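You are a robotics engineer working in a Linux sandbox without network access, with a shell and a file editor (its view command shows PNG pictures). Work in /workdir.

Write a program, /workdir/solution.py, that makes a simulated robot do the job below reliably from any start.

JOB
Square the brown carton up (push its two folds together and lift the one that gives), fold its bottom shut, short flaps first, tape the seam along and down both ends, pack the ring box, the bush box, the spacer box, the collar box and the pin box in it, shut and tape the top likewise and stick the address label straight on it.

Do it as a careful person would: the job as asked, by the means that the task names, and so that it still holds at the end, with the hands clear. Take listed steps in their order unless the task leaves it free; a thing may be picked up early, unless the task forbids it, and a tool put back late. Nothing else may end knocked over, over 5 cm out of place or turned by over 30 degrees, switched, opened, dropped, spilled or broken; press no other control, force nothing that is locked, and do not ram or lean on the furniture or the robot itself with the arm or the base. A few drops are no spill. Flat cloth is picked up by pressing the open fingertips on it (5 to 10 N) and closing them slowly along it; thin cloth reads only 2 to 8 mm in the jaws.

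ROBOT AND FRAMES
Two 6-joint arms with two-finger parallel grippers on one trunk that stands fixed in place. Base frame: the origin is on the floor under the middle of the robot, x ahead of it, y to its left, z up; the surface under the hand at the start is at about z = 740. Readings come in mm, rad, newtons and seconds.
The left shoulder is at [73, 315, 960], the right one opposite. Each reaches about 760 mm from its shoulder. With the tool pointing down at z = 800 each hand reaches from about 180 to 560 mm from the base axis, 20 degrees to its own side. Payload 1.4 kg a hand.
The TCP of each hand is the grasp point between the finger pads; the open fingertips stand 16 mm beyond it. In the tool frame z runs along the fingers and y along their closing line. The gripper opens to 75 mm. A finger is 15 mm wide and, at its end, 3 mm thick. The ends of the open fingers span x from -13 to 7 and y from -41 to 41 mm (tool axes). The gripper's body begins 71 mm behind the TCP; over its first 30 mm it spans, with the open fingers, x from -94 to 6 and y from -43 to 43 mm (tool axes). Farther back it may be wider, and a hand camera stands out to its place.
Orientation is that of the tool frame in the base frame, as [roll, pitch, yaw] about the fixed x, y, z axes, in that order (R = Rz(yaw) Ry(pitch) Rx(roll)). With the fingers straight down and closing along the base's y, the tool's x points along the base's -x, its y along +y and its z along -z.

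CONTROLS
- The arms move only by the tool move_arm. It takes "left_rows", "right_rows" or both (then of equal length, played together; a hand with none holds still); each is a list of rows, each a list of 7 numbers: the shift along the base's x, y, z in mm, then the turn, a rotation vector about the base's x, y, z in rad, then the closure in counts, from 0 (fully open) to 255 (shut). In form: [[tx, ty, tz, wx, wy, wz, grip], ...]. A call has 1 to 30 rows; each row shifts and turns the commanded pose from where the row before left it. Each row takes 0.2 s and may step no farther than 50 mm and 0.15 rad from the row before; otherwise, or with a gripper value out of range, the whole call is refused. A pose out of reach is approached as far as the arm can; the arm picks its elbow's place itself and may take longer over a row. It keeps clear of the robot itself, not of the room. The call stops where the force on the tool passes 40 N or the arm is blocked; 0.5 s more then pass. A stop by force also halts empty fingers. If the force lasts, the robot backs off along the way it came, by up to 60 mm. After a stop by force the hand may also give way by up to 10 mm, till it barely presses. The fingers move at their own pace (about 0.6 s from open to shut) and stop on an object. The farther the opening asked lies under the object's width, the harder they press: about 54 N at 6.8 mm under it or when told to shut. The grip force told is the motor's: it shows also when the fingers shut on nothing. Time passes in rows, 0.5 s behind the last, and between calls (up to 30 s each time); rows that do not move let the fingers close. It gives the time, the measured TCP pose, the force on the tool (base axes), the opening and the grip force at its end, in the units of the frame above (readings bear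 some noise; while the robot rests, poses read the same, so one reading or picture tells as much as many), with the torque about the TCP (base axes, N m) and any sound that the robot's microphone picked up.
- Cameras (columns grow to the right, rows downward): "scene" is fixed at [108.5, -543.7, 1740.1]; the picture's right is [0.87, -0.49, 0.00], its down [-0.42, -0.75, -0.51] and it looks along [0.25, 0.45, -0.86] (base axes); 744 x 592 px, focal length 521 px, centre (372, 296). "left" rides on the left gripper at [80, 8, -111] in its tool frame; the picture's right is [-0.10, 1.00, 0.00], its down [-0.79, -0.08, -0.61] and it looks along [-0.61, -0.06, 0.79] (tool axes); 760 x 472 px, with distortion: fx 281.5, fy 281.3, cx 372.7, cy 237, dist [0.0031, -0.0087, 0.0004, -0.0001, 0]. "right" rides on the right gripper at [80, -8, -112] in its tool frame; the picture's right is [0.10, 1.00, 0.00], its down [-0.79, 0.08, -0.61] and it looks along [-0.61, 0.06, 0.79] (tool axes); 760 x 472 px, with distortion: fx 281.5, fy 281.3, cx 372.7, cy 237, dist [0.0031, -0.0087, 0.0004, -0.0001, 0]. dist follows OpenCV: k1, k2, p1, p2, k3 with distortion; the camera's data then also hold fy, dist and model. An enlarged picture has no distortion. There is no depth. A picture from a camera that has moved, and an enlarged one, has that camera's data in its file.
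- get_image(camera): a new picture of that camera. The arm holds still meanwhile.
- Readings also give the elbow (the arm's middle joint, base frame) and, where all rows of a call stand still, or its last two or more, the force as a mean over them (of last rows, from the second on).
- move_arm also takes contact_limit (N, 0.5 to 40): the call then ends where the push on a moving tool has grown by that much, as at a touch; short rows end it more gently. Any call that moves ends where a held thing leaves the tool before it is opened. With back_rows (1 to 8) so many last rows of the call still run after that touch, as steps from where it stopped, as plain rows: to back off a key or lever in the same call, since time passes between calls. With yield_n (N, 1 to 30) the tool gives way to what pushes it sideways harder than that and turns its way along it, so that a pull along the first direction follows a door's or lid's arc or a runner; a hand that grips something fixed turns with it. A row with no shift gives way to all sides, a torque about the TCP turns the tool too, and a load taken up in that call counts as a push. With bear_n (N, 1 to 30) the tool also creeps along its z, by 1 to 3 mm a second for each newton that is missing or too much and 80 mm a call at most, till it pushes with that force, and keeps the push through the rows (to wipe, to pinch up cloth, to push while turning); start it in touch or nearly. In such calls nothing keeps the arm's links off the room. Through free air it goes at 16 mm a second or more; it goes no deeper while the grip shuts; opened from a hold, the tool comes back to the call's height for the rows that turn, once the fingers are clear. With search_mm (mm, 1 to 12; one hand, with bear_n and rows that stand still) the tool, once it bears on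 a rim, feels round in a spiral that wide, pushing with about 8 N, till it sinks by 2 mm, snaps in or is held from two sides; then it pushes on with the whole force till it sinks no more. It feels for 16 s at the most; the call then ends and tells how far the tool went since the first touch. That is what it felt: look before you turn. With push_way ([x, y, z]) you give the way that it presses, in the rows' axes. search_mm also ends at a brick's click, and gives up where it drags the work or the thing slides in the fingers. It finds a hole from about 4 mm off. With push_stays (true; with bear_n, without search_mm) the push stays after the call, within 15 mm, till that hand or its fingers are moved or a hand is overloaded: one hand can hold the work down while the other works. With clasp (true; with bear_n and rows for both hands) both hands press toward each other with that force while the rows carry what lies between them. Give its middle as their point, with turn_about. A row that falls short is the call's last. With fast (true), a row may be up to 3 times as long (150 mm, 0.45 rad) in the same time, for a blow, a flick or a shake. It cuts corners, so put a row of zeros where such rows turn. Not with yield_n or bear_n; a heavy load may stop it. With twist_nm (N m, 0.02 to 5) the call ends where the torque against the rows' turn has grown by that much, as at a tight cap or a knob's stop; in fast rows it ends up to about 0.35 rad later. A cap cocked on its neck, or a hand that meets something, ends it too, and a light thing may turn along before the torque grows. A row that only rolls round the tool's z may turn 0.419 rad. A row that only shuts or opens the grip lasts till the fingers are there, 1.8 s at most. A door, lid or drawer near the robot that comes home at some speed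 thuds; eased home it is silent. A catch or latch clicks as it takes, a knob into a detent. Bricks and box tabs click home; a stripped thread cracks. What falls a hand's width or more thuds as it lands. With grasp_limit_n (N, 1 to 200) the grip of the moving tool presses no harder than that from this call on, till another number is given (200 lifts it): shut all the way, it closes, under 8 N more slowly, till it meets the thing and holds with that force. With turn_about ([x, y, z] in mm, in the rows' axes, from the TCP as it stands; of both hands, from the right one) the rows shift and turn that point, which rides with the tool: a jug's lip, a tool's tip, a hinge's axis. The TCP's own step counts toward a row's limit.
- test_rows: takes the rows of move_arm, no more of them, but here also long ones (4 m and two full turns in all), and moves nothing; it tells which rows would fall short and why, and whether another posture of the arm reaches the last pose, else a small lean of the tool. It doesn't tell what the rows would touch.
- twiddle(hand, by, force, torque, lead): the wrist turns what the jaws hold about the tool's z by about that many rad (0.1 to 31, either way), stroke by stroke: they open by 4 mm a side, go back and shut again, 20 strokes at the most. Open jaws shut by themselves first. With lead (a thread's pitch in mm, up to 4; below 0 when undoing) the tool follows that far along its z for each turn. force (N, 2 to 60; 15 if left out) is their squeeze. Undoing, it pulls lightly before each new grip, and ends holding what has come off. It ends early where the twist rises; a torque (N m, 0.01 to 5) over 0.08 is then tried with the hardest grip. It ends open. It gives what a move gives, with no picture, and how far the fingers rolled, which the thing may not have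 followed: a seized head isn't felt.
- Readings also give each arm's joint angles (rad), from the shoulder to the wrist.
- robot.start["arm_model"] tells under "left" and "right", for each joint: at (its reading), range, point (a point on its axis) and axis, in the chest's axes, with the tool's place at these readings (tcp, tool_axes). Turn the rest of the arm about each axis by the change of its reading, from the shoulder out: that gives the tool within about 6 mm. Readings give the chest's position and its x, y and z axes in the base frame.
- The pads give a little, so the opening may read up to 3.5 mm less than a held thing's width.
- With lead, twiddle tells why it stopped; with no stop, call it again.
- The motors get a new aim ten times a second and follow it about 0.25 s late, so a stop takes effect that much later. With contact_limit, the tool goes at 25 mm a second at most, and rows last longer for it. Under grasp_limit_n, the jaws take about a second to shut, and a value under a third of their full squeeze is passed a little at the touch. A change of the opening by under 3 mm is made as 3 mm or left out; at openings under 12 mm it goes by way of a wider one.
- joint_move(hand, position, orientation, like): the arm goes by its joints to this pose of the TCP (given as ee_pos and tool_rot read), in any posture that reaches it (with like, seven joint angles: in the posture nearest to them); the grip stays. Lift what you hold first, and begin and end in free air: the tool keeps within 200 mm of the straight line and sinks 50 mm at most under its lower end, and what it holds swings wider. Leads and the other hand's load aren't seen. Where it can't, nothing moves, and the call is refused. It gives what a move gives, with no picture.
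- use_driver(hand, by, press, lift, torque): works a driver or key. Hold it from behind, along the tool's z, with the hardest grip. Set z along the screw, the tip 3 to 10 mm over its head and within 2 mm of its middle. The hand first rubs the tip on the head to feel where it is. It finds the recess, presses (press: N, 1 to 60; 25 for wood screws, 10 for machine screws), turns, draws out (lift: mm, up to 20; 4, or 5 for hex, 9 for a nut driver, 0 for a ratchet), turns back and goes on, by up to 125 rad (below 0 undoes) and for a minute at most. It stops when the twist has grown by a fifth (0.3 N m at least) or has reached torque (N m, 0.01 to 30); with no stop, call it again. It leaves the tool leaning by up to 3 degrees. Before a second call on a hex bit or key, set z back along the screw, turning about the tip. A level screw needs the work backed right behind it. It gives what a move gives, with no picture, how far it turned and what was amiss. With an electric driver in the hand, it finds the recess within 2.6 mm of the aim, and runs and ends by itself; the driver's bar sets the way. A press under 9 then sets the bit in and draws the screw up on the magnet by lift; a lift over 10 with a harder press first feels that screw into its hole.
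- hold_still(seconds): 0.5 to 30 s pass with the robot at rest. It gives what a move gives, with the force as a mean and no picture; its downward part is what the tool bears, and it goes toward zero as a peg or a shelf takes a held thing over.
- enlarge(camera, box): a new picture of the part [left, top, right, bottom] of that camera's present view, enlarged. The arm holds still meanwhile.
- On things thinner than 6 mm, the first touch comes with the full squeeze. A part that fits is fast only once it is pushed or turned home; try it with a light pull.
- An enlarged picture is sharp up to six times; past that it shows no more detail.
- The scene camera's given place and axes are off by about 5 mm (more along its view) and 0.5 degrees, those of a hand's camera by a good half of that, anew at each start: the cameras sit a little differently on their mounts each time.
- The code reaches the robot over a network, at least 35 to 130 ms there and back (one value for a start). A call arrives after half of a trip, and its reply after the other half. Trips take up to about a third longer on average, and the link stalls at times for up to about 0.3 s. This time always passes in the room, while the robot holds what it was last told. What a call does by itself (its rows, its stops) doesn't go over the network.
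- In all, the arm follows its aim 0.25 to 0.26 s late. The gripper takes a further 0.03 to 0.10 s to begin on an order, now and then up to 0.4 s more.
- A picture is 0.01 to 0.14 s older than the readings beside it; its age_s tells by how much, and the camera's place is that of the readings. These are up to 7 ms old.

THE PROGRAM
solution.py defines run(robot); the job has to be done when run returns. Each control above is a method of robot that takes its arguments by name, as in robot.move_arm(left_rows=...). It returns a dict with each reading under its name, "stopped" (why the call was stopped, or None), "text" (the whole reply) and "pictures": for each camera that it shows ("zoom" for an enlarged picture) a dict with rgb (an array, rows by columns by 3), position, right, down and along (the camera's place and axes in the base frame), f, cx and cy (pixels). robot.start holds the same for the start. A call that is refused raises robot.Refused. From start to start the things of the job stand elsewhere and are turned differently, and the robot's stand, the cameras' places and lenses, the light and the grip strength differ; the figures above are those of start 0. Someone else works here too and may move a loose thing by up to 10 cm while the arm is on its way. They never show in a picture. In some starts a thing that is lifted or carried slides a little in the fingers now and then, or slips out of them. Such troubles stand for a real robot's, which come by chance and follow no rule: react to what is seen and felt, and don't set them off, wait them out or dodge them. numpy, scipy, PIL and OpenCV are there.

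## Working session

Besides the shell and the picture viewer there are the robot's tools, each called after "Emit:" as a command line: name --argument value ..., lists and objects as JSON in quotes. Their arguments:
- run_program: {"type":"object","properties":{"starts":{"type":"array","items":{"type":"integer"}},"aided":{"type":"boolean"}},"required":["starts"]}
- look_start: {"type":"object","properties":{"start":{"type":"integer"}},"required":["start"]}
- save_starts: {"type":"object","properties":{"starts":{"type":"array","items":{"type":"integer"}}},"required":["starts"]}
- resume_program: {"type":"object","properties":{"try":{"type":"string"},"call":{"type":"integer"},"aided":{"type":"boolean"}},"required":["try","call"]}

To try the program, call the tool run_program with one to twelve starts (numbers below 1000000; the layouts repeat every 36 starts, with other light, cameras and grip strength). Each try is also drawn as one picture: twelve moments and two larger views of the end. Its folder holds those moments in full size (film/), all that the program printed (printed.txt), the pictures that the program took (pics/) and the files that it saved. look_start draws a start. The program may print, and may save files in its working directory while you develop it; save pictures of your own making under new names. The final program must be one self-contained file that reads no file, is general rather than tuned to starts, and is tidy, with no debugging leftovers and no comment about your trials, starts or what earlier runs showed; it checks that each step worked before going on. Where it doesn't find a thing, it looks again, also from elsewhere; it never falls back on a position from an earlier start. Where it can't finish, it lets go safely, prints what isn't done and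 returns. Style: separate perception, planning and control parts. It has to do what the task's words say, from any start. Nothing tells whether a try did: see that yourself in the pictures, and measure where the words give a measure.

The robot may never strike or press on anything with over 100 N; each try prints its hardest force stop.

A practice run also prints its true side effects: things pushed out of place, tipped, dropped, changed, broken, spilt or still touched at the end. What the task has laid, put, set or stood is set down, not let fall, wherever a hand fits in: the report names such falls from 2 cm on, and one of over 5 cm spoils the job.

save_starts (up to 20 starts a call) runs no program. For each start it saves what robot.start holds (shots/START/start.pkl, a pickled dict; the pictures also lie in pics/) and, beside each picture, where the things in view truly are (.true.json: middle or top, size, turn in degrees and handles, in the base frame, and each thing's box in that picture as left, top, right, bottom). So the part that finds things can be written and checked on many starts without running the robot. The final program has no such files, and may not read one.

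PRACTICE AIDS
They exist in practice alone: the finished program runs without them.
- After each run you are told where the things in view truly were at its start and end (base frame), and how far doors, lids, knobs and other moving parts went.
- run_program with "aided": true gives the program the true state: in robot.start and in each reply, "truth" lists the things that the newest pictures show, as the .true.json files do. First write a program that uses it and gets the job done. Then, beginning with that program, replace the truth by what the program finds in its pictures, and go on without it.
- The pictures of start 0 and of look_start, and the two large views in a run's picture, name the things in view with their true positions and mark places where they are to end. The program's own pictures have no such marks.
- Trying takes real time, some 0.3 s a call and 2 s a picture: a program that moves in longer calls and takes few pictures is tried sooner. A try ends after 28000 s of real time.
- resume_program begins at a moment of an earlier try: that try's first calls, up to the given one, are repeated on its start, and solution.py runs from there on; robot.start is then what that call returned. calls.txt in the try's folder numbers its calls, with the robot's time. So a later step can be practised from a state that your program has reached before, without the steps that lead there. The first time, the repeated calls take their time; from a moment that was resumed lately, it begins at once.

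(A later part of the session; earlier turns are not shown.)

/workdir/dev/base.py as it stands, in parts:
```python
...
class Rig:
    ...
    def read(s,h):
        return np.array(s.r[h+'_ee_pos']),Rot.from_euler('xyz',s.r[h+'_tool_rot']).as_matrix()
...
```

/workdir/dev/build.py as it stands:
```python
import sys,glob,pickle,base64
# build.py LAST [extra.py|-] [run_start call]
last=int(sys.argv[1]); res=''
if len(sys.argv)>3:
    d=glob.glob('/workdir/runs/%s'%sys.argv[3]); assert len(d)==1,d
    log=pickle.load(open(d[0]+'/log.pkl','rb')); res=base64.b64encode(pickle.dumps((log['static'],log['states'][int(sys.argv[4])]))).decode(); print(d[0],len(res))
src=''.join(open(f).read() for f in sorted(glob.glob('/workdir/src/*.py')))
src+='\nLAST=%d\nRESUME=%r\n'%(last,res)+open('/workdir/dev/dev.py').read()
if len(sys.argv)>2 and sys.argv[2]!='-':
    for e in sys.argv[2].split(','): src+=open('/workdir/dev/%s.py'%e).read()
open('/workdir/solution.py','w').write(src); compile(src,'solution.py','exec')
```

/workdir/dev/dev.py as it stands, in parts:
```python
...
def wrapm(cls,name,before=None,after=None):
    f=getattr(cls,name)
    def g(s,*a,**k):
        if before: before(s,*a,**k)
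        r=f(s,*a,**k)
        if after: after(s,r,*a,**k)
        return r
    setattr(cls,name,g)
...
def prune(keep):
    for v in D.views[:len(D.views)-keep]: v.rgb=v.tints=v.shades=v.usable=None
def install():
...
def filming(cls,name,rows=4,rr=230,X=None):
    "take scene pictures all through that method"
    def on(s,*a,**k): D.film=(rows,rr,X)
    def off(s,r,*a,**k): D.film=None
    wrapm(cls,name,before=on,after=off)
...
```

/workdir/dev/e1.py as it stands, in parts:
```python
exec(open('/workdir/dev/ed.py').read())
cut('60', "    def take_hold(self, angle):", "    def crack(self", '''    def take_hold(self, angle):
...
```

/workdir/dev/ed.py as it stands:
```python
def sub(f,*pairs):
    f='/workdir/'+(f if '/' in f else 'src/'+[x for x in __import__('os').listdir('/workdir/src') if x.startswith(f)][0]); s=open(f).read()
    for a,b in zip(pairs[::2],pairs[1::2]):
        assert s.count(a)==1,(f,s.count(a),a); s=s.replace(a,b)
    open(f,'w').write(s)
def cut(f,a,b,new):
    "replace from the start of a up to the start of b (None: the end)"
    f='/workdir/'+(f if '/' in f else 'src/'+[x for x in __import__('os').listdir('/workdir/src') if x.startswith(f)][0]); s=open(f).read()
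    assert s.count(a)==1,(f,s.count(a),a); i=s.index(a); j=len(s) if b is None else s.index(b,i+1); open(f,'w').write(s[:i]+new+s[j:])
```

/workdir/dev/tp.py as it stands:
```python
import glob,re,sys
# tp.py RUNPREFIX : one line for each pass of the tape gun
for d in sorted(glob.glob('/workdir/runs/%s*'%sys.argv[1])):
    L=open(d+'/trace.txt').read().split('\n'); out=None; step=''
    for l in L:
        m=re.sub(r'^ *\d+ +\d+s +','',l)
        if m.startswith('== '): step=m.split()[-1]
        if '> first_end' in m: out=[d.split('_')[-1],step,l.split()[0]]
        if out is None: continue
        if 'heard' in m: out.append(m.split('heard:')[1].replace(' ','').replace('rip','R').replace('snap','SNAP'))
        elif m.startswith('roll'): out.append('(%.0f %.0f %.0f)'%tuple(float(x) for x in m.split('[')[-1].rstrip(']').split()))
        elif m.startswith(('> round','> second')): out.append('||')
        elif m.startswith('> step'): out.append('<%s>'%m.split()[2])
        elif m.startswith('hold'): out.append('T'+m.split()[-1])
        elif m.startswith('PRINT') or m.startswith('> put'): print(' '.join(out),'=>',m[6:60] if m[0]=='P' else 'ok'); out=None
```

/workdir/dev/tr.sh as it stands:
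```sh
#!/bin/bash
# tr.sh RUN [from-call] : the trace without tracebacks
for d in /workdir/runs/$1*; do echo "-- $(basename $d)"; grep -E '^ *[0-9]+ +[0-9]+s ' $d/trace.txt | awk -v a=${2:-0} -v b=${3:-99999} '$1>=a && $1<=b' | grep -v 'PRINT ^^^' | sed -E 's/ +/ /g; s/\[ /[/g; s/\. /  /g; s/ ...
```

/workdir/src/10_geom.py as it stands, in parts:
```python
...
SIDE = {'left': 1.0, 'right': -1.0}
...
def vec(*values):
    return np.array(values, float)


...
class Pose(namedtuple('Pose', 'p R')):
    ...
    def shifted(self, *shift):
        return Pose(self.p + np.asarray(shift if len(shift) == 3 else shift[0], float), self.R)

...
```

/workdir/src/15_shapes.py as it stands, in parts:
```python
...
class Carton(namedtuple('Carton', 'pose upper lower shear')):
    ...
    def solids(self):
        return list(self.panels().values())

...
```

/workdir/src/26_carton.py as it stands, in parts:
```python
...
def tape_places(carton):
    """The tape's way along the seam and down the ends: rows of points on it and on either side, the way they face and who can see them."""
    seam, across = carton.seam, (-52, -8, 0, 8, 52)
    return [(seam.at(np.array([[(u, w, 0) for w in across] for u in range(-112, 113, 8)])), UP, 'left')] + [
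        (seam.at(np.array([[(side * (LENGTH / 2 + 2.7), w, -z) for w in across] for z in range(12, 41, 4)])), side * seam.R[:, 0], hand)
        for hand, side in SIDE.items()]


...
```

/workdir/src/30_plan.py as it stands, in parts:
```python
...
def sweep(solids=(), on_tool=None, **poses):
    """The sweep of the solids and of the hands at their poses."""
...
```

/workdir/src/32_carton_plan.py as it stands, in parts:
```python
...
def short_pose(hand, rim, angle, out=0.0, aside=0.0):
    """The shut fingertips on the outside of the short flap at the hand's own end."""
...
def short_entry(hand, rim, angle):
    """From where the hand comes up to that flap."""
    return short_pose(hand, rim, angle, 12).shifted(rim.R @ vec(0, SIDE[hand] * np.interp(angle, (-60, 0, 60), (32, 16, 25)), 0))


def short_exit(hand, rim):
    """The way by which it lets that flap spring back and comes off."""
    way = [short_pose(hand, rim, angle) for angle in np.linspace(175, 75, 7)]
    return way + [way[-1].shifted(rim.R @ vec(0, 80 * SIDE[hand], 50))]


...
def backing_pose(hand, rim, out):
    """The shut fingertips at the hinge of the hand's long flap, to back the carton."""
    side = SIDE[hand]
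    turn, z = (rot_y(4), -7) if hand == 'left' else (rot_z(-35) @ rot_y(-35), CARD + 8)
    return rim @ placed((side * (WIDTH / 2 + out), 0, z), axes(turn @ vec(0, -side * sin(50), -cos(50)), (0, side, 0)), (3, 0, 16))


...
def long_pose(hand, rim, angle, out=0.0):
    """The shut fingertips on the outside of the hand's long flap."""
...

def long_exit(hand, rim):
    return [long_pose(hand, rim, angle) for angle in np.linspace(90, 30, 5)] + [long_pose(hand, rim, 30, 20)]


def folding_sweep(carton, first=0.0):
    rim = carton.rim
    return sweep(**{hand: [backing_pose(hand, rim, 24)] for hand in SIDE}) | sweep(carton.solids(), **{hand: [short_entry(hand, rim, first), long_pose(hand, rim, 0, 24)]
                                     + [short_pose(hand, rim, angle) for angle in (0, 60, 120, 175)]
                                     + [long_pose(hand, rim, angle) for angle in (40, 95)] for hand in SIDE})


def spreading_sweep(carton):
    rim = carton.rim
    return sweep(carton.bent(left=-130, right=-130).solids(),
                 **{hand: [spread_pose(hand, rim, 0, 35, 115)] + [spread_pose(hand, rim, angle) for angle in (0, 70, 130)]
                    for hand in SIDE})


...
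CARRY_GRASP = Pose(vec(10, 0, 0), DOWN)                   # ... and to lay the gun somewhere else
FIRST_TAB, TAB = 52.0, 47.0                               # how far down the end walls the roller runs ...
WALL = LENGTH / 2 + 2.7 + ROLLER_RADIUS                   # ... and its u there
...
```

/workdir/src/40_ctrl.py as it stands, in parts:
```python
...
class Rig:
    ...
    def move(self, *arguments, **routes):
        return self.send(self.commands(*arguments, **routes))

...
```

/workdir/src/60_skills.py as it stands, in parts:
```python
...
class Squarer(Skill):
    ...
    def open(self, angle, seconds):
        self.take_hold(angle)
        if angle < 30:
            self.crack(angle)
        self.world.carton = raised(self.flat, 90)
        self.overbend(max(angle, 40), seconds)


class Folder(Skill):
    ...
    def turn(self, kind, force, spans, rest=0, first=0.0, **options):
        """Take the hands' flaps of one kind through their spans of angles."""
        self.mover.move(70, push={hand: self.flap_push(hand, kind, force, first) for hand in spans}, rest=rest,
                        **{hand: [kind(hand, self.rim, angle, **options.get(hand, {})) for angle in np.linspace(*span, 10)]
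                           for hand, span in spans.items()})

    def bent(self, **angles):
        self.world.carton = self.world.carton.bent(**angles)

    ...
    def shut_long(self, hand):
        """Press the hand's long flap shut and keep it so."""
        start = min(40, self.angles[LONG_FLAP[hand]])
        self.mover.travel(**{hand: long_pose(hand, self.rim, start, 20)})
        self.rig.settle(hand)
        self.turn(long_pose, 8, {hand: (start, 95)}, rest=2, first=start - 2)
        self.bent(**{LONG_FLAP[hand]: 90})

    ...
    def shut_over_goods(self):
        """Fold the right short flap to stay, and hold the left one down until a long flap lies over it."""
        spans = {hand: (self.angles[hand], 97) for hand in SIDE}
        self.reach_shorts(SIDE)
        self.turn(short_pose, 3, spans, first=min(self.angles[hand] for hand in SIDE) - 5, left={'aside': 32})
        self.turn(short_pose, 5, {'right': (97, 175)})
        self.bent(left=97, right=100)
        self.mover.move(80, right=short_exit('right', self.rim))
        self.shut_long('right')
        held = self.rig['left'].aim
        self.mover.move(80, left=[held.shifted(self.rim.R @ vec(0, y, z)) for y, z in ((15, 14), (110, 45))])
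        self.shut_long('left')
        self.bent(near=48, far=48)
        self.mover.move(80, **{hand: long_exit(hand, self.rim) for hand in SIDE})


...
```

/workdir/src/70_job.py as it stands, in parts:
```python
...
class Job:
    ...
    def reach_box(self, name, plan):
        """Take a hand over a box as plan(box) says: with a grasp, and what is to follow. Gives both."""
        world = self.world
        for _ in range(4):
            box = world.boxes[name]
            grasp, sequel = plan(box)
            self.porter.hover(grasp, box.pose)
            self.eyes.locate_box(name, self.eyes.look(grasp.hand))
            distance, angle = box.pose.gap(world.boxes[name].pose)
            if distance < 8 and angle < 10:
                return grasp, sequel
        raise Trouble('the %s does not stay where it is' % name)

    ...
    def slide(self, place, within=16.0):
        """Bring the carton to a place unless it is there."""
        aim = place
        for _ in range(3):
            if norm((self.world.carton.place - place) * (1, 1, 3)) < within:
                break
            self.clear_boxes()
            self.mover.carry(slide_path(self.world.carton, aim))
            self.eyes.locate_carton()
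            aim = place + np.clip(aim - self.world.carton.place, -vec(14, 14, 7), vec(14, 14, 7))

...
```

```bash
cd /workdir; sed -i 's/FIRST_TAB, TAB = 52.0, 47.0                               #/TAB = 53.0                                                #/; s/FIRST_TAB/TAB/g' src/*.py; sed -i 's/for z in range(12, 41, 4)\]/for z in range(10, 35, 4)]/' src/26_carton.py; grep -n "TAB" src/*.py | cut -c1-170; W=210 dev/tr.sh 094_start59 500 640 | grep -v "roll\|heard" | head -40; W=210 dev/tr.sh 094_start58 480 600 | grep -v "roll\|heard" | head -30
```

```text
src/10_geom.py:18:TABLE = 740.0
src/10_geom.py:130:def flat_pose(x, y, yaw, z=TABLE):
src/15_shapes.py:194:        return self.at(self.pose.shifted(0, 0, TABLE - low))
src/15_shapes.py:204:        return self.at(Pose(vec(*place[:2], TABLE), turn @ self.pose.R)).rested()
src/15_shapes.py:242:LABEL_HALF, LABEL_HEIGHT = vec(57, 38, 0.2), TABLE + 75
src/22_fitting.py:40:    places, tints = view.on_level(pixels, TABLE), sample(raw_tints(view), pixels)
src/24_things.py:31:    pattern = [(TABLE + 10, 'card', 1.0, patch((-132, -200), (132, 200), 8)), (TABLE + 10, 'card', -1.0, frame_around(137, 205))]
src/24_things.py:57:    return Block(flat_pose(*place, TABLE + size[2] / 2), vec(*size) / 2)
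src/24_things.py:70:    x, y, top = size[0] / 2, size[1] / 2, TABLE + size[2]
src/24_things.py:79:    top = TABLE + GUN_HEIGHT + 26
src/24_things.py:84:        return flat_pose(*place, TABLE + GUN_HEIGHT) @ Pose(-GUN_ROLL, np.eye(3))
src/24_things.py:134:    front, yaw = table_edge(views, hiders, vec(240, 0, TABLE), vec(0, 1, 0), 1040, 140)
src/24_things.py:154:    corner, cell = vec(100, -760, TABLE), 8.0
src/24_things.py:155:    grid = level_grid(corner, (940, 760), TABLE, cell)
src/24_things.py:158:        suspect &= solid.distance(grid + (0, 0, solid.pose.p[2] - TABLE)) > 24
src/30_plan.py:22:    return min(clearance(points, solids), points[:, 2].min() - TABLE, clearance(points[:len(on_tool)], SHOULDERS))
src/32_carton_plan.py:189:TAB = 53.0                                                # how far down the end walls the roller runs ...
src/32_carton_plan.py:194:ROLLER_WAY = ((-200, -25, -20), (-WALL, -TAB, START_LEAN), (-WALL, 18, START_LEAN), (0, 12, 0), (100, 12, 27),
src/32_carton_plan.py:195:              (142, 17, 50), (146, -14, END_LEAN), (WALL, -TAB, END_LEAN), (190, -10, 58), (200, 60, 45))
src/34_table_plan.py:33:    return min(2.5 * spare, clearance(taken.points, solids), 4 * (taken.points[:, 2].min() - TABLE))
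src/34_table_plan.py:106:    side, height, options = SIDE[grasp.hand], TABLE + box.half[2], []
src/34_table_plan.py:142:    options = [(abs(x - 340) / 60 + abs(y + 380) / 80 + abs(yaw + 82) / 10, flat_pose(x, y, yaw, TABLE + GUN_HEIGHT))
src/34_table_plan.py:165:        least = on_table(world.table, place + 0.8 * (low[low[:, 2] < TABLE + 5] - place)).min()
src/34_table_plan.py:191:    points = points[points[:, 2] < TABLE + 90]
src/55_eyes.py:11:SEARCH_SPOTS = [vec(x, y, TABLE + 20) for x in (330, 540) for y in (-480, -250, 0, 250, 480)]
src/60_skills.py:331:        self.mover.move(70, right=self.hand(-155, -TAB, START_LEAN), left=close)
src/60_skills.py:335:            self.press_on((-WALL, -TAB, START_LEAN), (1, 0), 1.1 * ROLLER_PUSH)
src/60_skills.py:343:            self.step_aside(shift, (-WALL - 12, -TAB, START_LEAN))
src/60_skills.py:399:        self.roll((WALL, -TAB, END_LEAN), push=(-ROLLER_PUSH, 0))
src/60_skills.py:400:        self.roll((WALL + 6, -TAB, END_LEAN))
-- 094_start59
 502 935s pin box [337.9 -480.1 754 ] 60 err [-0.7 -4.2 0 ] -0.5 tilt 0
 502 935s > pick right lean 25 gap 61 [337.9 -480.1 754 ]/60 2.5 [337.9 -480.1 754 ]
 510 946s gap 39.7
 510 946s > pack right lean 25 gap 61 
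 527 971s carton [403.8 -0.1 -2 ] z 794 up 1.00 shear 2.3 l=-67 r=-67 n=-2 f=1 fit 0.87 moved [-0.9 0.3 0.1] err [-1.8 -0.4 2.1] | lb=90 bt=1 ft=1 lt=-66 rt=-67 bw=92 lw=88 rw=88 0.8s
 527 971s == 11 fold the top shut
 527 971s > shut_over_goods
 535 993s > shut_long right
 540 1004s > shut_long left
 549 1019s carton [441 10.5 10.6] z 795 up 1.00 shear -2.7 l=95 r=99 n=28 f=0 fit 0.48 moved [37.1 10.6 12.5] err [-16.3 -0.2 3.5] | lb=90 bt=4 ft=0 lt=46 rt=91 bw=92 lw=88 0.5s
 553 1024s carton [455.7 9.1 21.5] z 791 up 1.00 shear 2.5 l=45 r=87 n=3 f=-2 fit 0.94 moved [51.9 9.1 23.5] err [-1.5 -1.6 -0.7] | lb=90 bt=4 ft=0 lt=46 rt=91 bw=92 lw=88 2.8s
 553 1024s > carry 
 567 1050s carton [409.6 4.8 -0.5] z 793 up 1.00 shear 2.3 l=46 r=87 n=3 f=-2 fit 0.89 moved [19.6 4.8 -0.5] err [-3.1 0.6 1.4] | bb=90 rb=90 bt=4 ft=0 lt=46 rt=91 bw=92 rw=88 0.2s
 567 1050s > shut_over_goods
 576 1072s > shut_long right
 581 1083s > shut_long left
 590 1098s carton [454.5 9.5 17.7] z 791 up 1.00 shear 2.4 l=57 r=96 n=9 f=-5 fit 0.95 moved [44.9 4.6 18.3] err [-2.3 -2.2 -0.5] | lb=90 bt=8 ft=0 lt=57 rt=96 bw=92 lw=88 2.0s
 590 1098s > carry 
 605 1127s carton [415.1 4.5 -0.8] z 793 up 1.00 shear 2.1 l=57 r=96 n=8 f=-4 fit 0.94 moved [25.1 4.5 -0.8] err [-2.6 -0.1 0.9] | rb=90 bt=8 ft=0 lt=57 rt=96 bw=92 lw=88 rw=88 0.2s
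 605 1127s > shut_over_goods
 613 1145s > shut_long right
 617 1154s > shut_long left
 626 1168s carton [416.9 3.4 -1.2] z 793 up 1.00 shear 1.7 l=90 r=100 n=53 f=46 fit 0.94 moved [1.8 -1.1 -0.5] err [-0.8 -1.3 1.3] | lb=90 bt=53 ft=47 lt=89 rt=99 bw=92 lw=88 0.5s
 626 1168s PRINT fold the top shut: the flaps do not stay folded
 626 1168s > recover
 630 1171s carton [416.8 3.2 -1.2] z 793 up 1.00 shear 1.7 l=90 r=96 n=53 f=46 fit 0.93 moved [-0.1 -0.1 -0 ] err [-0.9 -1.4 1.3] | lb=90 bt=53 ft=47 lt=89 rt=99 bw=92 lw=88 0.4s
 630 1171s == 12 tape the top
 630 1171s > carry 
-- 094_start58
 483 867s carton [395.5 -26 1.7] z 792 up 1.00 shear -1.9 l=-61 r=-60 n=-0 f=-2 fit 0.90 moved [0 -0.5 -0.1] err [0.1 1 0.2] | lb=90 bt=1 ft=0 lt=-64 rt=-65 bw=88 lw=92 rw=92 0.9s
 483 867s == 10 pack the pin box
 488 879s pin box [421.8 -479.2 754 ] 150 err [2.4 2.3 0 ] 0.0 tilt 0
 488 879s > pick right lean 25 gap 61 [421.8 -479.2 754 ]/150 2.5 [421.8 -479.2 754 ]
 493 886s gap 39.7
 493 886s > pack right lean 25 gap 61 
 510 915s carton [395.9 -25.1 2 ] z 793 up 1.00 shear -2.0 l=-60 r=-62 n=-0 f=-1 fit 0.86 moved [0.4 1 0.3] err [0.5 2 1.2] | lb=90 bt=1 ft=0 lt=-64 rt=-66 bw=88 lw=92 rw=92 0.9s
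 510 915s == 11 fold the top shut
 510 915s > shut_over_goods
 518 938s > shut_long right
 523 950s > shut_long left
 532 965s carton [432.2 -19.4 18.3] z 794 up 1.00 shear 3.5 l=87 r=101 n=36 f=-5 fit 0.73 moved [36.3 5.7 16.3] err [-13.8 -6 1.7] | lb=90 bt=8 ft=0 lt=88 rt=91 bw=88 lw=92 0.5s
 536 970s carton [445.2 -14.6 25.2] z 792 up 1.00 shear -2.5 l=86 r=87 n=7 f=-1 fit 0.93 moved [49.3 10.4 23.2] err [-0.8 -1.3 0.4] | lb=90 bt=8 ft=0 lt=88 rt=91 bw=88 lw=92 rw=92 2.7s
 536 970s > carry 
 550 995s carton [405.2 -18 2.8] z 793 up 1.00 shear -2.5 l=85 r=86 n=7 f=-0 fit 0.89 moved [15.2 7 2.8] err [-0.6 3.2 0.8] | rb=90 bt=8 ft=0 lt=88 rt=91 bw=88 lw=92 rw=92 0.2s
 550 995s > shut_over_goods
 559 1018s > shut_long right
 564 1030s > shut_long left
 573 1044s carton [404.3 -24.4 2.8] z 794 up 1.00 shear -1.3 l=92 r=94 n=50 f=46 fit 0.93 moved [-0.9 -6.4 0 ] err [-1.9 -3.2 2 ] | lb=90 bt=53 ft=47 lt=89 rt=96 bw=88 lw=92 rw=92 0.5s
 573 1044s == 12 tape the top
 573 1044s > carry 
 587 1071s carton [433.8 -88.6 34.3] z 794 up 1.00 shear -2.0 l=92 r=94 n=50 f=46 fit 0.93 moved [-6.2 -3.6 -1.7] err [0.3 0.3 1.7] | lb=90 bt=53 ft=47 lt=89 rt=96 bw=88 lw=92 rw=92 0.2s
 587 1071s > set_flaps
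```

```bash
cd /workdir; cat > dev/f_shut.py <<'EOF'

def extra(job):
    filming(Folder,'shut_long',rows=3,rr=200); job.eyes.sure=True
    def stop(s,r): raise RuntimeError('end')
    wrapm(Folder,'shut_over_goods',after=stop)
EOF
python3 dev/build.py 11 f_shut 094_start59 527; cat dev/zm.py
```

```text
/workdir/runs/094_start59 119832
import sys,glob,numpy as np,cv2
from PIL import Image
# zm.py RUN kind first last cols width [step]
d=sorted(glob.glob('/workdir/runs/%s*'%sys.argv[1]))[0]; F=sorted(glob.glob(d+'/pics/*_%s.png'%sys.argv[2]),key=lambda f:int(f.split('/')[-1].split('_')[0])); print(len(F))
a,b,cols,w=map(int,sys.argv[3:7]); F=F[a:b:int(sys.argv[7]) if len(sys.argv)>7 else 1]; ims=[]
for f in F:
    im=np.array(Image.open(f).convert('RGB')); im=cv2.resize(im,(w,int(w*(0.8 if sys.argv[2] in('zoom','scene') else 0.62))),interpolation=cv2.INTER_AREA); cv2.putText(im,f.split('/')[-1][:-4],(4,14),0,0.45,(255,255,0),1); ims.append(im)
while len(ims)%cols: ims.append(ims[0]*0)
Image.fromarray(np.vstack([np.hstack(ims[i:i+cols]) for i in range(0,len(ims),cols)])).save('/workdir/view/a.png')
```

Emit:
resume_program --try "094_start59" --call 527 --aided true

```text
start 59: the program ran to its end; ended at 1026 s after 58 calls; force stops 0; side effects: none; picture: runs/095_start59/film.png
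truly, at the start (base frame, mm): brown carton middle [410.0, 47.0, 742.0], turned -94.0 degrees; ring box middle [264.0, 212.0, 760.0], turned -83.0 degrees; brown carton inside top [365.0, 50.0, 828.0], turned -94.0 degrees; bush box middle [262.0, 460.0, 757.0], turned 39.0 degrees; spacer box middle [405.0, 247.0, 755.0], turned -28.0 degrees; collar box middle [301.0, 323.0, 756.0], turned -87.0 degrees; pin box middle [323.0, -506.0, 754.0], turned 132.0 degrees; address label middle [522.0, 280.0, 815.0], turned -97.0 degrees; red tape gun middle [438.0, -361.0, 769.0], turned -4.0 degrees; brown carton right bottom flap middle [307.0, -152.0, 745.0], turned to -0.0 degrees (shut 90.0, open 0.0); twine spool middle [510.0, -570.0, 785.0], turned -90.0 degrees; brown carton left bottom flap middle [322.0, 88.0, 749.0], turned to 0.0 degrees (shut 90.0, open 0.0); brown carton right wall middle [397.0, -158.0, 745.0], turned to 2.0 degrees (shut 90.0, open 0.0); brown carton back bottom flap middle [305.0, -116.0, 752.0], turned to 0.0 degrees (shut 90.0, open 0.0); brown carton left wall middle [412.0, 82.0, 749.0], turned to 2.0 degrees (shut 90.0, open 0.0); brown carton front bottom flap middle [316.0, 53.0, 742.0], turned to 0.0 degrees (shut 90.0, open 0.0)
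truly, at the end (base frame, mm): brown carton middle [544.0, 45.0, 792.0], turned -72.0 degrees; ring box middle [410.0, 73.0, 767.0], turned -161.0 degrees; brown carton inside top [461.0, 17.0, 748.0], turned -72.0 degrees; bush box middle [472.0, 87.0, 764.0], turned -161.0 degrees; spacer box middle [468.0, 91.0, 796.0], turned 19.0 degrees; collar box middle [413.0, 73.0, 803.0], turned -160.0 degrees; pin box middle [469.0, 0.0, 760.0], turned -162.0 degrees; address label middle [522.0, 280.0, 815.0], turned -97.0 degrees; brown carton back top flap middle [386.0, -15.0, 886.0], turned to 6.5 degrees (shut 90.0, open 0.0); brown carton front top flap middle [544.0, 45.0, 886.0], turned to 0.0 degrees (shut 90.0, open 0.0); brown carton left top flap middle [436.0, 98.0, 865.0], turned to 52.4 degrees (shut 90.0, open 0.0); brown carton right top flap middle [486.0, -61.0, 838.0], turned to 90.9 degrees (shut 90.0, open 0.0); brown carton back wall middle [381.0, -17.0, 792.0], turned to 92.3 degrees (shut 90.0, open 0.0); brown carton left wall middle [424.0, 130.0, 792.0], turned to 87.7 degrees (shut 90.0, open 0.0); brown carton right wall middle [501.0, -102.0, 792.0], turned to 87.7 degrees (shut 90.0, open 0.0); brown carton front bottom flap middle [503.0, 31.0, 742.0], turned to 90.0 degrees (shut 90.0, open 0.0)
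truly, parts that move: brown carton right bottom flap turns from 90 (shut) to 0 (open) degrees: -0 at the start, -0 to 170.1 on the way, 89.8 at the end; brown carton left bottom flap turns from 90 (shut) to 0 (open) degrees: 0 at the start, 0 to 169.4 on the way, 89.7 at the end; brown carton right wall turns from 90 (shut) to 0 (open) degrees: 2 at the start, 2 to 135 on the way, 87.7 at the end; brown carton back bottom flap turns from 90 (shut) to 0 (open) degrees: 0 at the start, 0 to 90.3 on the way, 90 at the end; brown carton left wall turns from 90 (shut) to 0 (open) degrees: 2 at the start, 2 to 135 on the way, 87.7 at the end; brown carton front bottom flap turns from 90 (shut) to 0 (open) degrees: 0 at the start, 0 to 90.3 on the way, 90 at the end; brown carton left top flap turns from 90 (shut) to 0 (open) degrees: 0 at the start, -127.9 to 102.7 on the way, 52.4 at the end; brown carton front top flap turns from 90 (shut) to 0 (open) degrees: 0 at the start, -0.5 to 2.1 on the way, 0 at the end
Traceback (most recent call last):
  File "solution.py", line 3446, in run
    if not job.attempt(*steps[D.step]): print('FAILED',steps[D.step][0]); break
           ~~~~~~~~~~~^^^^^^^^^^^^^^^^
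  File "solution.py", line 2971, in attempt
    step()
    ~~~~^^
  File "solution.py", line 3256, in fold_top
    folder.shut_over_goods() if max(angles['near'], angles['far']) < 20 else folder.crease_longs()
    ~~~~~~~~~~~~~~~~~~~~~~^^
  File "solution.py", line 3355, in g
    if after: after(s,r,*a,**k)
              ~~~~~^^^^^^^^^^^^
  File "solution.py", line 3475, in stop
    def stop(s,r): raise RuntimeError('end')
                   ^^^^^^^^^^^^^^^^^^^^^^^^^
RuntimeError: end
```

```bash
cd /workdir; W=230 dev/tr.sh 095_start59 | head -24; python3 dev/zm.py 095 zoom 0 14 4 400
```

```text
-- 095_start59
 527 0s == 11 fold the top shut
 527 0s > shut_over_goods
 535 993s > shut_long right
 537 994s # b[-84.6 -2.5 -4.8] l[1.6 122.5 -2.4] fb=90 lb=90 bt=0 ft=0 lt=93 rt=91 bw=92 lw=88 L [30.3 62.2 -0.5] R [-35.6 -74.5 103.1]
 539 995s # b[-84.6 -2.5 -4.8] l[1.6 122.5 -2.4] bb=90 fb=90 lb=90 bt=0 ft=0 lt=93 bw=92 lw=88 L [30.3 62.3 -0.6] R [-112.2 -10.1 116.7]
 541 997s # b[-84.6 -2.5 -4.8] l[1.6 122.5 -2.4] bb=90 fb=90 lb=90 bt=0 ft=0 lt=93 bw=92 lw=88 L [30.3 62.3 -0.6] R [-109.1 -11.9 81.9]
 543 998s # b[-84.6 -2.5 -4.8] l[1.6 122.5 -2.4] fb=90 lb=90 bt=0 ft=0 lt=93 rt=91 bw=92 lw=88 L [29.8 61.6 -1 ] R [-111.2 -15.5 73.8]
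 545 999s # b[-84.6 -2.5 -4.8] l[1.6 122.5 -2.4] fb=90 lb=90 bt=0 ft=0 lt=93 rt=91 bw=92 lw=88 L [29.8 61.6 -1 ] R [-111.4 -15.4 73.8]
 547 1000s # b[-84.6 -2.5 -4.8] l[1.6 122.5 -2.4] fb=90 lb=90 bt=0 ft=0 lt=93 rt=91 bw=92 lw=88 L [30 61.5 -0.5] R [-112.3 -15.9 71.9]
 549 1001s # b[-84.6 -2.5 -4.8] l[1.6 122.5 -2.4] fb=90 lb=90 bt=0 ft=0 lt=93 rt=91 bw=92 lw=88 L [30 61.5 -0.5] R [-112.2 -15.7 72.1]
 551 1002s # b[-84.6 -2.5 -4.8] l[1.6 122.5 -2.4] fb=90 lb=90 bt=11 ft=0 lt=93 rt=91 bw=92 lw=88 L [30.1 61.8 -0.7] R [-78 -15.1 77.1]
 553 1004s # b[-38.1 -22.5 -3.2] l[5.6 123.5 -2.2] fb=90 lb=90 bt=9 ft=0 lt=94 rt=91 bw=92 lw=88 L [32.4 62.8 -1.2] R [-37.1 -22.9 51.1]
 555 1005s # b[-31.1 -23.3 -3 ] l[6.6 123.6 -2.2] fb=90 lb=90 bt=14 ft=0 lt=94 rt=91 bw=92 lw=88 L [32.8 63 -2.1] R [-31.4 -23.8 24.5]
 557 1006s # b[-31.1 -23.3 -3 ] l[6.6 123.6 -2.2] fb=90 lb=90 bt=17 ft=0 lt=94 rt=91 bw=92 lw=88 L [33 63.3 -2.2] R [-31.2 -21.4 24.2]
 559 1007s # b[-31.1 -23.3 -3 ] l[6.6 124.6 -2.2] fb=90 lb=90 bt=17 ft=0 lt=94 rt=91 bw=92 lw=88 L [33.6 63.1 -1.7] R [-30.5 -21.1 24.8]
 560 1010s > shut_long left
 562 1011s # b[-30.1 -22.3 -3 ] r[91.7 -104.6 1.1] bb=90 rb=90 bt=17 ft=0 lt=75 rt=91 bw=92 rw=88 L [86.2 150.3 128.7] R [-30.1 -21.1 24.2]
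 564 1012s # b[-30.1 -22.3 -3 ] r[91.7 -104.6 1.1] bb=90 rb=90 bt=17 ft=0 lt=75 rt=91 bw=92 rw=88 L [112.6 74 112.5] R [-29.7 -20.5 24.8]
 566 1014s # b[-30.1 -22.3 -3 ] r[91.7 -104.6 1.1] bb=90 rb=90 bt=17 ft=0 lt=75 rt=91 bw=92 rw=88 L [113.1 11.5 73.6] R [-29.9 -20.6 24 ]
 568 1015s # b[-30.1 -22.3 -3 ] r[91.7 -104.6 1.1] bb=90 rb=90 bt=17 ft=0 lt=75 rt=91 bw=92 rw=88 L [119.9 11 81 ] R [-29.9 -20.6 24 ]
 570 1016s # b[-30.1 -22.3 -3 ] r[91.7 -104.6 1.1] bb=90 rb=90 bt=17 ft=0 lt=75 rt=91 bw=92 rw=88 L [120.3 10.8 82.2] R [-29.9 -20.6 24 ]
 572 1017s # b[-30.1 -22.3 -3 ] r[91.7 -104.6 1.1] bb=90 rb=90 bt=18 ft=0 lt=75 rt=91 bw=92 rw=88 L [120.3 12.5 81.2] R [-30 -20.5 24.1]
 574 1018s # b[-30.1 -22.3 -3 ] r[91.7 -104.6 1.1] bb=90 rb=90 bt=18 ft=0 lt=75 rt=91 bw=92 rw=88 L [117.7 13.5 76.9] R [-30 -20.5 24.1]
24
```

View /workdir/view/a.png

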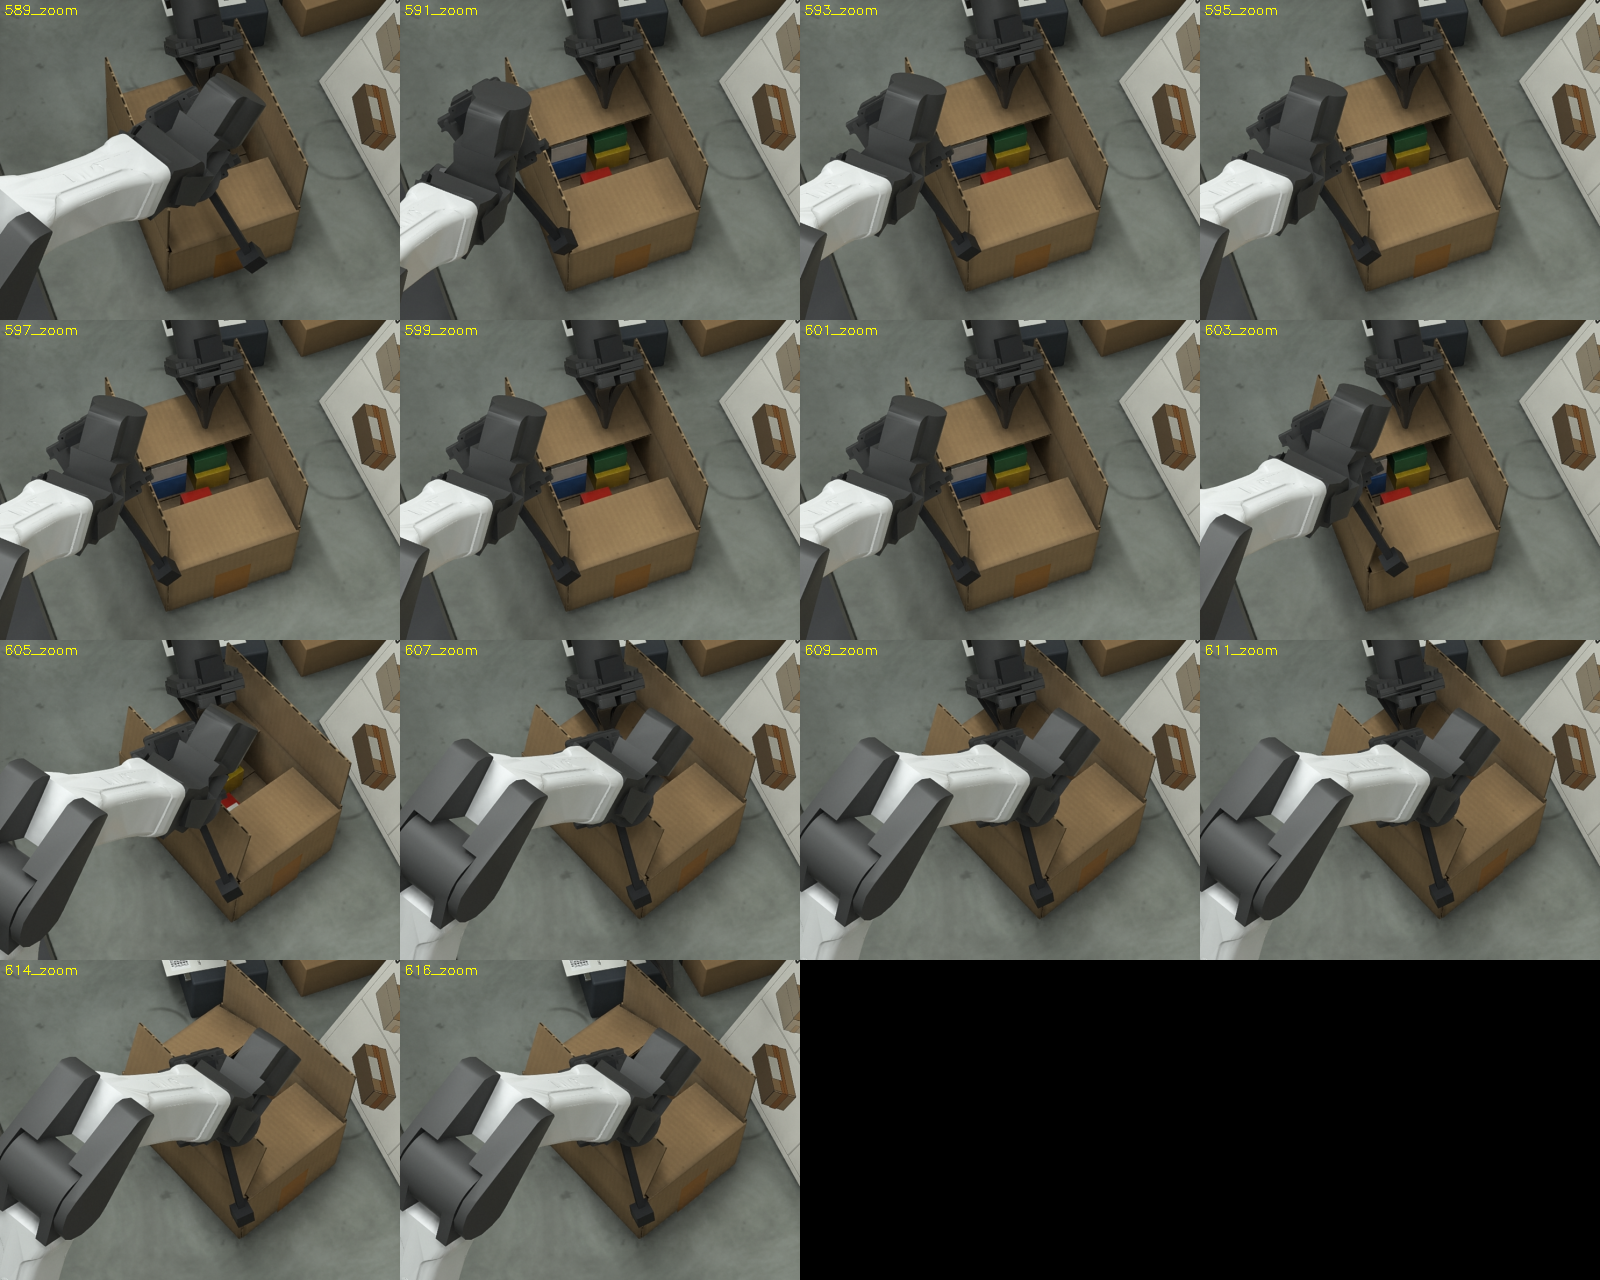

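```bash
cd /workdir; cat > /tmp/e2.py <<'EOF'
exec(open('/workdir/dev/ed.py').read())
sub('60','''        self.turn(short_pose, 5, {'right': (97, 175)})
        self.bent(left=97, right=100)
        self.mover.move(80, right=short_exit('right', self.rim))
        self.shut_long('right')
''','''        self.turn(short_pose, 5.5, {'left': (97, 100), 'right': (97, 175)}, left={'aside': 32})
        self.bent(left=97, right=100)
        self.mover.move(80, right=short_exit('right', self.rim))
        self.rim = beside_goods(self.rim)
        self.shut_long('right')
''')
sub('32','''def long_exit(hand, rim):''','''def beside_goods(rim):
    """The rim's frame, shifted to where a push on a long flap does not turn the packed carton."""
    return rim.shifted(28 * rim.R[:, 1])


def long_exit(hand, rim):''')
cut('32','def folding_sweep(','def spreading_sweep','''def folding_sweep(carton, packed=False):
    rim, poses = carton.rim, {}
    for hand in SIDE:
        poses[hand] = ([backing_pose(hand, rim, 24), short_entry(hand, rim, -66 if packed else 0)]
                       + [short_pose(hand, rim, angle) for angle in (0, 60, 120, 175)]
                       + [long_pose(hand, beside_goods(rim) if packed else rim, *place) for place in ((0, 24), (40, 0), (95, 0))])
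    return sweep(carton.solids(), **poses)


''')
sub('70','-vec(14, 14, 7), vec(14, 14, 7)','-vec(22, 22, 10), vec(22, 22, 10)','''        for _ in range(3):
            self.slide(self.layout.packing, 35)''','''        for _ in range(4):
            self.slide(self.layout.packing, 35)''')
EOF
python3 /tmp/e2.py; grep -n "folding_sweep" src/*.py; sed -n 128,236p src/34_table_plan.py
```

```text
src/32_carton_plan.py:176:def folding_sweep(carton, packed=False):
src/34_table_plan.py:218:            return spreading_sweep(upright.moved(place)) | folding_sweep(upright.moved(place), -68)
src/34_table_plan.py:222:        self.folding = choose((400, 0, 0), near, standing, lambda place: folding_sweep(standing.moved(place)),

def drooped_head(tool, gun):
    """Where the gun's head would come to if it turned a little between the pads."""
    return gun_solids(tool @ Pose(np.zeros(3), rot_y(10 * np.sign(tool.R[:, 1] @ gun.R[:, 1]))) @ tool.inverse() @ gun)[2:3]


def gun_sweep(gun):
    return sweep(gun_solids(gun), hand_points(50), right=[(gun @ hold).backed(height) for hold in (TAPE_GRASP, CARRY_GRASP)
                                                           for height in (0, HOVER + 15)])


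def best_gun_rest(world, busy):
    """Where the gun can lie out of the way such that the hand can take it either way."""
    fixtures, boxes = world.fixtures(), list(world.boxes.values())
    options = [(abs(x - 340) / 60 + abs(y + 380) / 80 + abs(yaw + 82) / 10, flat_pose(x, y, yaw, TABLE + GUN_HEIGHT))
               for x, y, yaw in product(range(230, 460, 20), range(-460, -290, 20), range(-110, -49, 10))]

    def room(gun):
        solids = gun_solids(gun)
        least = min(on_table(world.table, gun.at(np.array([(60, 0, 0), GUN_ROLL, (150, -20, 0)]))).min() - 15, clearance(busy, solids))
        if least < 0:
            return least - 20
        taken = gun_sweep(gun)
        return min(least, taken.room(fixtures), 25) - 2 * (clearance(taken.points, boxes) < 20)

    gun, worth = best_of(options, room, 25)
    if worth < -5:
        raise Trouble('no free place for the tape gun')
    return gun


def best_place(world, wanted, spans, carton, *works):
    """The place (x, y, yaw) near the wanted one where the carton stands on the table and each work(place) has room."""
    fixtures = world.fixtures()

    def room(place):
        low = np.vstack([panel.corners for panel in carton.moved(place).solids()])
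        least = on_table(world.table, place + 0.8 * (low[low[:, 2] < TABLE + 5] - place)).min()
        for work in works:
            least = min(least, work(place).room(fixtures)) if least > -10 else least
        return least

    return best_of([(norm(np.multiply(step, (1, 1, 4))) / 12, np.add(wanted, step)) for step in product(*spans)], room, 22)[0]


def place_clear_of(world, gun):
    """The nearest place for the carton that leaves room to lay the gun down."""
    carton, solids = world.carton, world.solids('carton')
    needed = sweep(gun_solids(gun), hand_points(50), right=[(gun @ CARRY_GRASP).backed(height) for height in (0, HOVER)]).points

    def room(place):
        least = clearance(needed, carton.moved(place).solids())
        if least < 0 or norm(place - carton.place) < 1:
            return least
        return min(least, carry_sweep(carton, slide_path(carton, place), solids).room(solids))

    steps = product((-20, 0, 20), (0, 30, 50, 70, 90), (0, -10, -20))
    return best_of([(norm(step) / 12, carton.place + step) for step in steps], room, 18)[0]


def low_points(sweeps):
    """The sweeps' points near the table, thinned out."""
    points = np.vstack([step.points for step in sweeps])
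    points = points[points[:, 2] < TABLE + 90]
    return points[np.unique(np.rint(points / 12), axis=0, return_index=True)[1]]


class Layout:
    """Where each step is done with the carton, and the space that the steps take."""

    def __init__(self, world):
        near = (range(-80, 61, 20), range(-75, 26, 25), (0,))
        turned = (range(-60, 61, 20), range(-50, 51, 25), range(-12, 7, 6))
        fixtures, flat, lying = world.fixtures(), flat_frame(world.carton), raised(ORIGIN, 90)
        standing = lying.moved(lying.place, 90)
        closed = standing.bent(**SHUT_FLAPS)
        tipped = closed.moved(closed.place, 90)
        upright = tipped.moved(tipped.place, 90).inverted()
        full = upright.bent(**SHUT_FLAPS)
        taken = []

        def carried(carton, start, make_path):
            return lambda place: carry_sweep(carton.moved(start), make_path(carton.moved(start), place), fixtures)

        def choose(wanted, spans, carton, *works):
            place = best_place(world, wanted, spans, carton, *works)
            taken.extend(work(place) for work in works)
            return place

        def packing(place):
            return spreading_sweep(upright.moved(place)) | folding_sweep(upright.moved(place), -68)

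        self.squaring = choose((410, 15, 0), near, lying, lambda place: squaring_sweep(flat_pose(*place)),
                               lambda place: sweep([flat_solids(frame)[0] for frame in drag_path(flat, flat_pose(*place), fixtures)[3:]]))
        self.folding = choose((400, 0, 0), near, standing, lambda place: folding_sweep(standing.moved(place)),
                              carried(lying, self.squaring, tumble_path))
        self.bottom = choose((425, -115, 48), turned, closed, lambda place: taping_sweep(closed.moved(place), EMPTY_PROP),
                             carried(closed, self.folding, slide_path))
        self.tipping = choose((420, 0, 0), (near[0], near[1], (0, 12, 24)), tipped, carried(closed, self.bottom, tumble_path))
        self.packing = choose((390, 0, 0), near, upright, packing, carried(tipped, self.tipping, tumble_path))
        self.top = choose((440, -85, 36), turned, full, lambda place: taping_sweep(full.moved(place), FULL_PROP) | labelling_sweep(full.moved(place)),
                          carried(full, self.packing, slide_path))
        self.open_carton = upright.moved(self.packing).bent(left=-66, right=-66)
        taken.append(sweep([flat_solids(frame)[0] for frame in drag_path(flat, flat_pose(*self.squaring), fixtures)]))
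        self.gun_rest = best_gun_rest(world, low_points(taken))
        self.busy = low_points(taken + [gun_sweep(self.gun_rest)])

    def in_way(self, box):
        return box.distance(self.busy).min() < BERTH - 4
```

```bash
cd /workdir; sed -i 's/folding_sweep(upright.moved(place), -68)/folding_sweep(upright.moved(place), packed=True)/' src/34_table_plan.py; cat > dev/f_sure.py <<'EOF'

def extra(job): job.eyes.sure=True
EOF
python3 dev/build.py 14 f_sure 094_start59 527
```

```text
/workdir/runs/094_start59 119832
```

Emit:
resume_program --try "094_start59" --call 527 --aided true

```text
start 59: the program ran to its end; ended at 1334 s after 189 calls; force stops 0; side effects: none; picture: runs/096_start59/film.png
truly, at the start (base frame, mm): brown carton middle [410.0, 47.0, 742.0], turned -94.0 degrees; ring box middle [264.0, 212.0, 760.0], turned -83.0 degrees; brown carton inside top [365.0, 50.0, 828.0], turned -94.0 degrees; bush box middle [262.0, 460.0, 757.0], turned 39.0 degrees; spacer box middle [405.0, 247.0, 755.0], turned -28.0 degrees; collar box middle [301.0, 323.0, 756.0], turned -87.0 degrees; pin box middle [323.0, -506.0, 754.0], turned 132.0 degrees; address label middle [522.0, 280.0, 815.0], turned -97.0 degrees; red tape gun middle [438.0, -361.0, 769.0], turned -4.0 degrees; brown carton right bottom flap middle [307.0, -152.0, 745.0], turned to -0.0 degrees (shut 90.0, open 0.0); twine spool middle [510.0, -570.0, 785.0], turned -90.0 degrees; brown carton left bottom flap middle [322.0, 88.0, 749.0], turned to 0.0 degrees (shut 90.0, open 0.0); brown carton right wall middle [397.0, -158.0, 745.0], turned to 2.0 degrees (shut 90.0, open 0.0); brown carton back bottom flap middle [305.0, -116.0, 752.0], turned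 to 0.0 degrees (shut 90.0, open 0.0); brown carton left wall middle [412.0, 82.0, 749.0], turned to 2.0 degrees (shut 90.0, open 0.0); brown carton front bottom flap middle [316.0, 53.0, 742.0], turned to 0.0 degrees (shut 90.0, open 0.0)
truly, at the end (base frame, mm): brown carton middle [520.0, -44.0, 792.0], turned -63.0 degrees; address label middle [408.0, -112.0, 845.0], turned -153.0 degrees; brown carton left top flap middle [409.0, -16.0, 839.0], turned to 89.9 degrees (shut 90.0, open 0.0); brown carton left wall middle [388.0, 21.0, 792.0], turned to 87.8 degrees (shut 90.0, open 0.0); brown carton front top flap middle [481.0, -64.0, 843.0], turned to 90.2 degrees (shut 90.0, open 0.0); brown carton back top flap middle [407.0, -110.0, 843.0], turned to 90.1 degrees (shut 90.0, open 0.0); brown carton back wall middle [369.0, -129.0, 792.0], turned to 92.2 degrees (shut 90.0, open 0.0); brown carton front bottom flap middle [481.0, -64.0, 742.0], turned to 90.0 degrees (shut 90.0, open 0.0); brown carton right top flap middle [479.0, -157.0, 838.0], turned to 91.2 degrees (shut 90.0, open 0.0); label feeder middle [548.0, 277.0, 777.0], turned -97.0 degrees; brown carton right wall middle [500.0, -195.0, 792.0], turned to 87.8 degrees (shut 90.0, open 0.0); leaflet middle [743.0, -87.0, 873.0], turned -90.0 degrees; delivery note pad middle [430.0, 470.0, 746.0], turned -93.0 degrees
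truly, parts that move: brown carton right bottom flap turns from 90 (shut) to 0 (open) degrees: -0 at the start, -0 to 89.8 on the way, 89.7 at the end; brown carton left bottom flap turns from 90 (shut) to 0 (open) degrees: 0 at the start, 0 to 89.8 on the way, 89.7 at the end; brown carton right wall turns from 90 (shut) to 0 (open) degrees: 2 at the start, 2 to 87.8 on the way, 87.8 at the end; brown carton back bottom flap turns from 90 (shut) to 0 (open) degrees: 0 at the start, 0 to 90 on the way, 90 at the end; brown carton left wall turns from 90 (shut) to 0 (open) degrees: 2 at the start, 2 to 87.8 on the way, 87.8 at the end; brown carton front bottom flap turns from 90 (shut) to 0 (open) degrees: 0 at the start, 0 to 90 on the way, 90 at the end; brown carton back top flap turns from 90 (shut) to 0 (open) degrees: 0.6 at the start, 0.1 to 90.3 on the way, 90.1 at the end; brown carton right top flap turns from 90 (shut) to 0 (open) degrees: -66.8 at the start, -66.8 to 168.9 on the way, 91.2 at the end
ate_carton()
  File "solution.py", line 3362, in g
    r=f(s,*a,**k)
  File "solution.py", line 2409, in locate_carton
    views += self.watch(points + 0.06 * (points - middle), facing, 410, self.free_hands(), views)
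             ~~~~~~~~~~^^^^^^^^^^^^^^^^^^^^^^^^^^^^^^^^^^^^^^^^^^^^^^^^^^^^^^^^^^^^^^^^^^^^^^^^^^
  File "solution.py", line 2344, in watch
    return self.look(*hands)
           ~~~~~~~~~^^^^^^^^
  File "solution.py", line 2331, in look
    balance(view, self.usual[view.hand])
    ~~~~~~~^^^^^^^^^^^^^^^^^^^^^^^^^^^^^
  File "solution.py", line 700, in balance
    samples, grey = table_samples(view), usual
                    ~~~~~~~~~~~~~^^^^^^
  File "solution.py", line 688, in table_samples
    pixels = np.mgrid[4:view.rgb.shape[1]:6, 4:view.rgb.shape[0]:6].reshape(2, -1).T
                        ^^^^^^^^^^^^^^
AttributeError: 'NoneType' object has no attribute 'shape'
```

```bash
cd /workdir; sed -i 's/D.views\[:len(D.views)-keep\]/D.views[:max(0,len(D.views)-keep)]/' dev/dev.py; W=200 dev/tr.sh 096_start59 | grep -v "roll\|heard\|test every" | head -50;  python3 dev/tp.py 096
```

```text
-- 096_start59
 527 0s == 11 fold the top shut
 527 0s > shut_over_goods
 535 993s > shut_long right
 540 1005s > shut_long left
 549 1019s carton [405.2 -0.3 -2.1] z 794 up 1.00 shear 1.8 l=97 r=98 n=50 f=47 fit 0.93 moved [1.4 -0.2 -0.1] err [-0.9 -1.1 2.2] | lb=90 bt=53 ft=47 lt=89 rt=91 bw=92 lw=88 0.5s
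 549 1019s == 12 tape the top
 549 1019s > carry 
 563 1045s carton [431.2 -92.7 24.9] z 794 up 1.00 shear 1.8 l=97 r=98 n=50 f=48 fit 0.94 moved [-8.8 -7.7 -5.1] err [-0.9 -0.2 1.9] | bb=90 fb=90 lb=90 bt=53 ft=47 lt=89 rt=91 bw=92 lw=88 0.2s
 563 1045s > carry 
 577 1071s carton [438.5 -91.1 29.3] z 794 up 1.00 shear 1.5 l=97 r=98 n=52 f=48 fit 0.94 moved [-10.3 -13.8 -5.8] err [-1.1 -0.4 1.9] | fb=90 lb=90 bt=53 ft=47 lt=89 rt=91 bw=92 lw=88 rw=88 0.2s
 577 1071s > set_flaps
 593 1105s red tape gun [271.7 -439.1 769 ] -111
 593 1105s > pick right lean 0 gap 54 [271.7 -439.1 769 ]/-111 4.0 [250 -537.8 769 ]
 600 1118s gap 21.9
 600 1118s > first_end
 605 1131s hold [52 0 0] 0 true tilt 88
 622 1159s > round_corner
 637 1186s > second_end
 657 1225s > put right lean 0 gap 54 [270 -440 769.]/-110
 668 1248s carton [438.4 -93.3 27.7] z 794 up 1.00 shear 1.7 l=99 r=91 n=79 f=89 fit 0.94 moved [-0.1 -2.3 -1.5] err [-0.2 -0.7 1.6] | lb=90 bt=90 ft=90 lt=90 rt=91 bw=92 lw=88 rw=88 0.8s
 668 1248s tape share 1.00
 668 1248s tape share 1.00
 671 1253s tape share 1.00
 671 1253s == 13 stick the label on
 676 1267s address label [517.6 274.4 815 ] -8 err [0.3 0.4 0 ] -0.5 tilt 0
 676 1267s > peel
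 687 1285s > bring
 692 1297s > stick
 716 1334s PRINT ate_carton()
start59 top 600 T88 (-134 -0 -53) R (-136 -2 -53) (-133 -1 -53) SNAP,R (-132 -0 -17) (-138 -1 -14) || (-107 -3 19) (-105 -4 11) R (-105 -4 10) (-106 -4 11) R,R (-47 -8 12) R,R,R,R (103 -5 10) || (146 -1 -15) (139 -2 -15) (133 -1 -16) (133 -1 -16) R (134 -1 -16) R (133 2 -51) (138 2 -53) SNAP (202 -4 58) => ok
```

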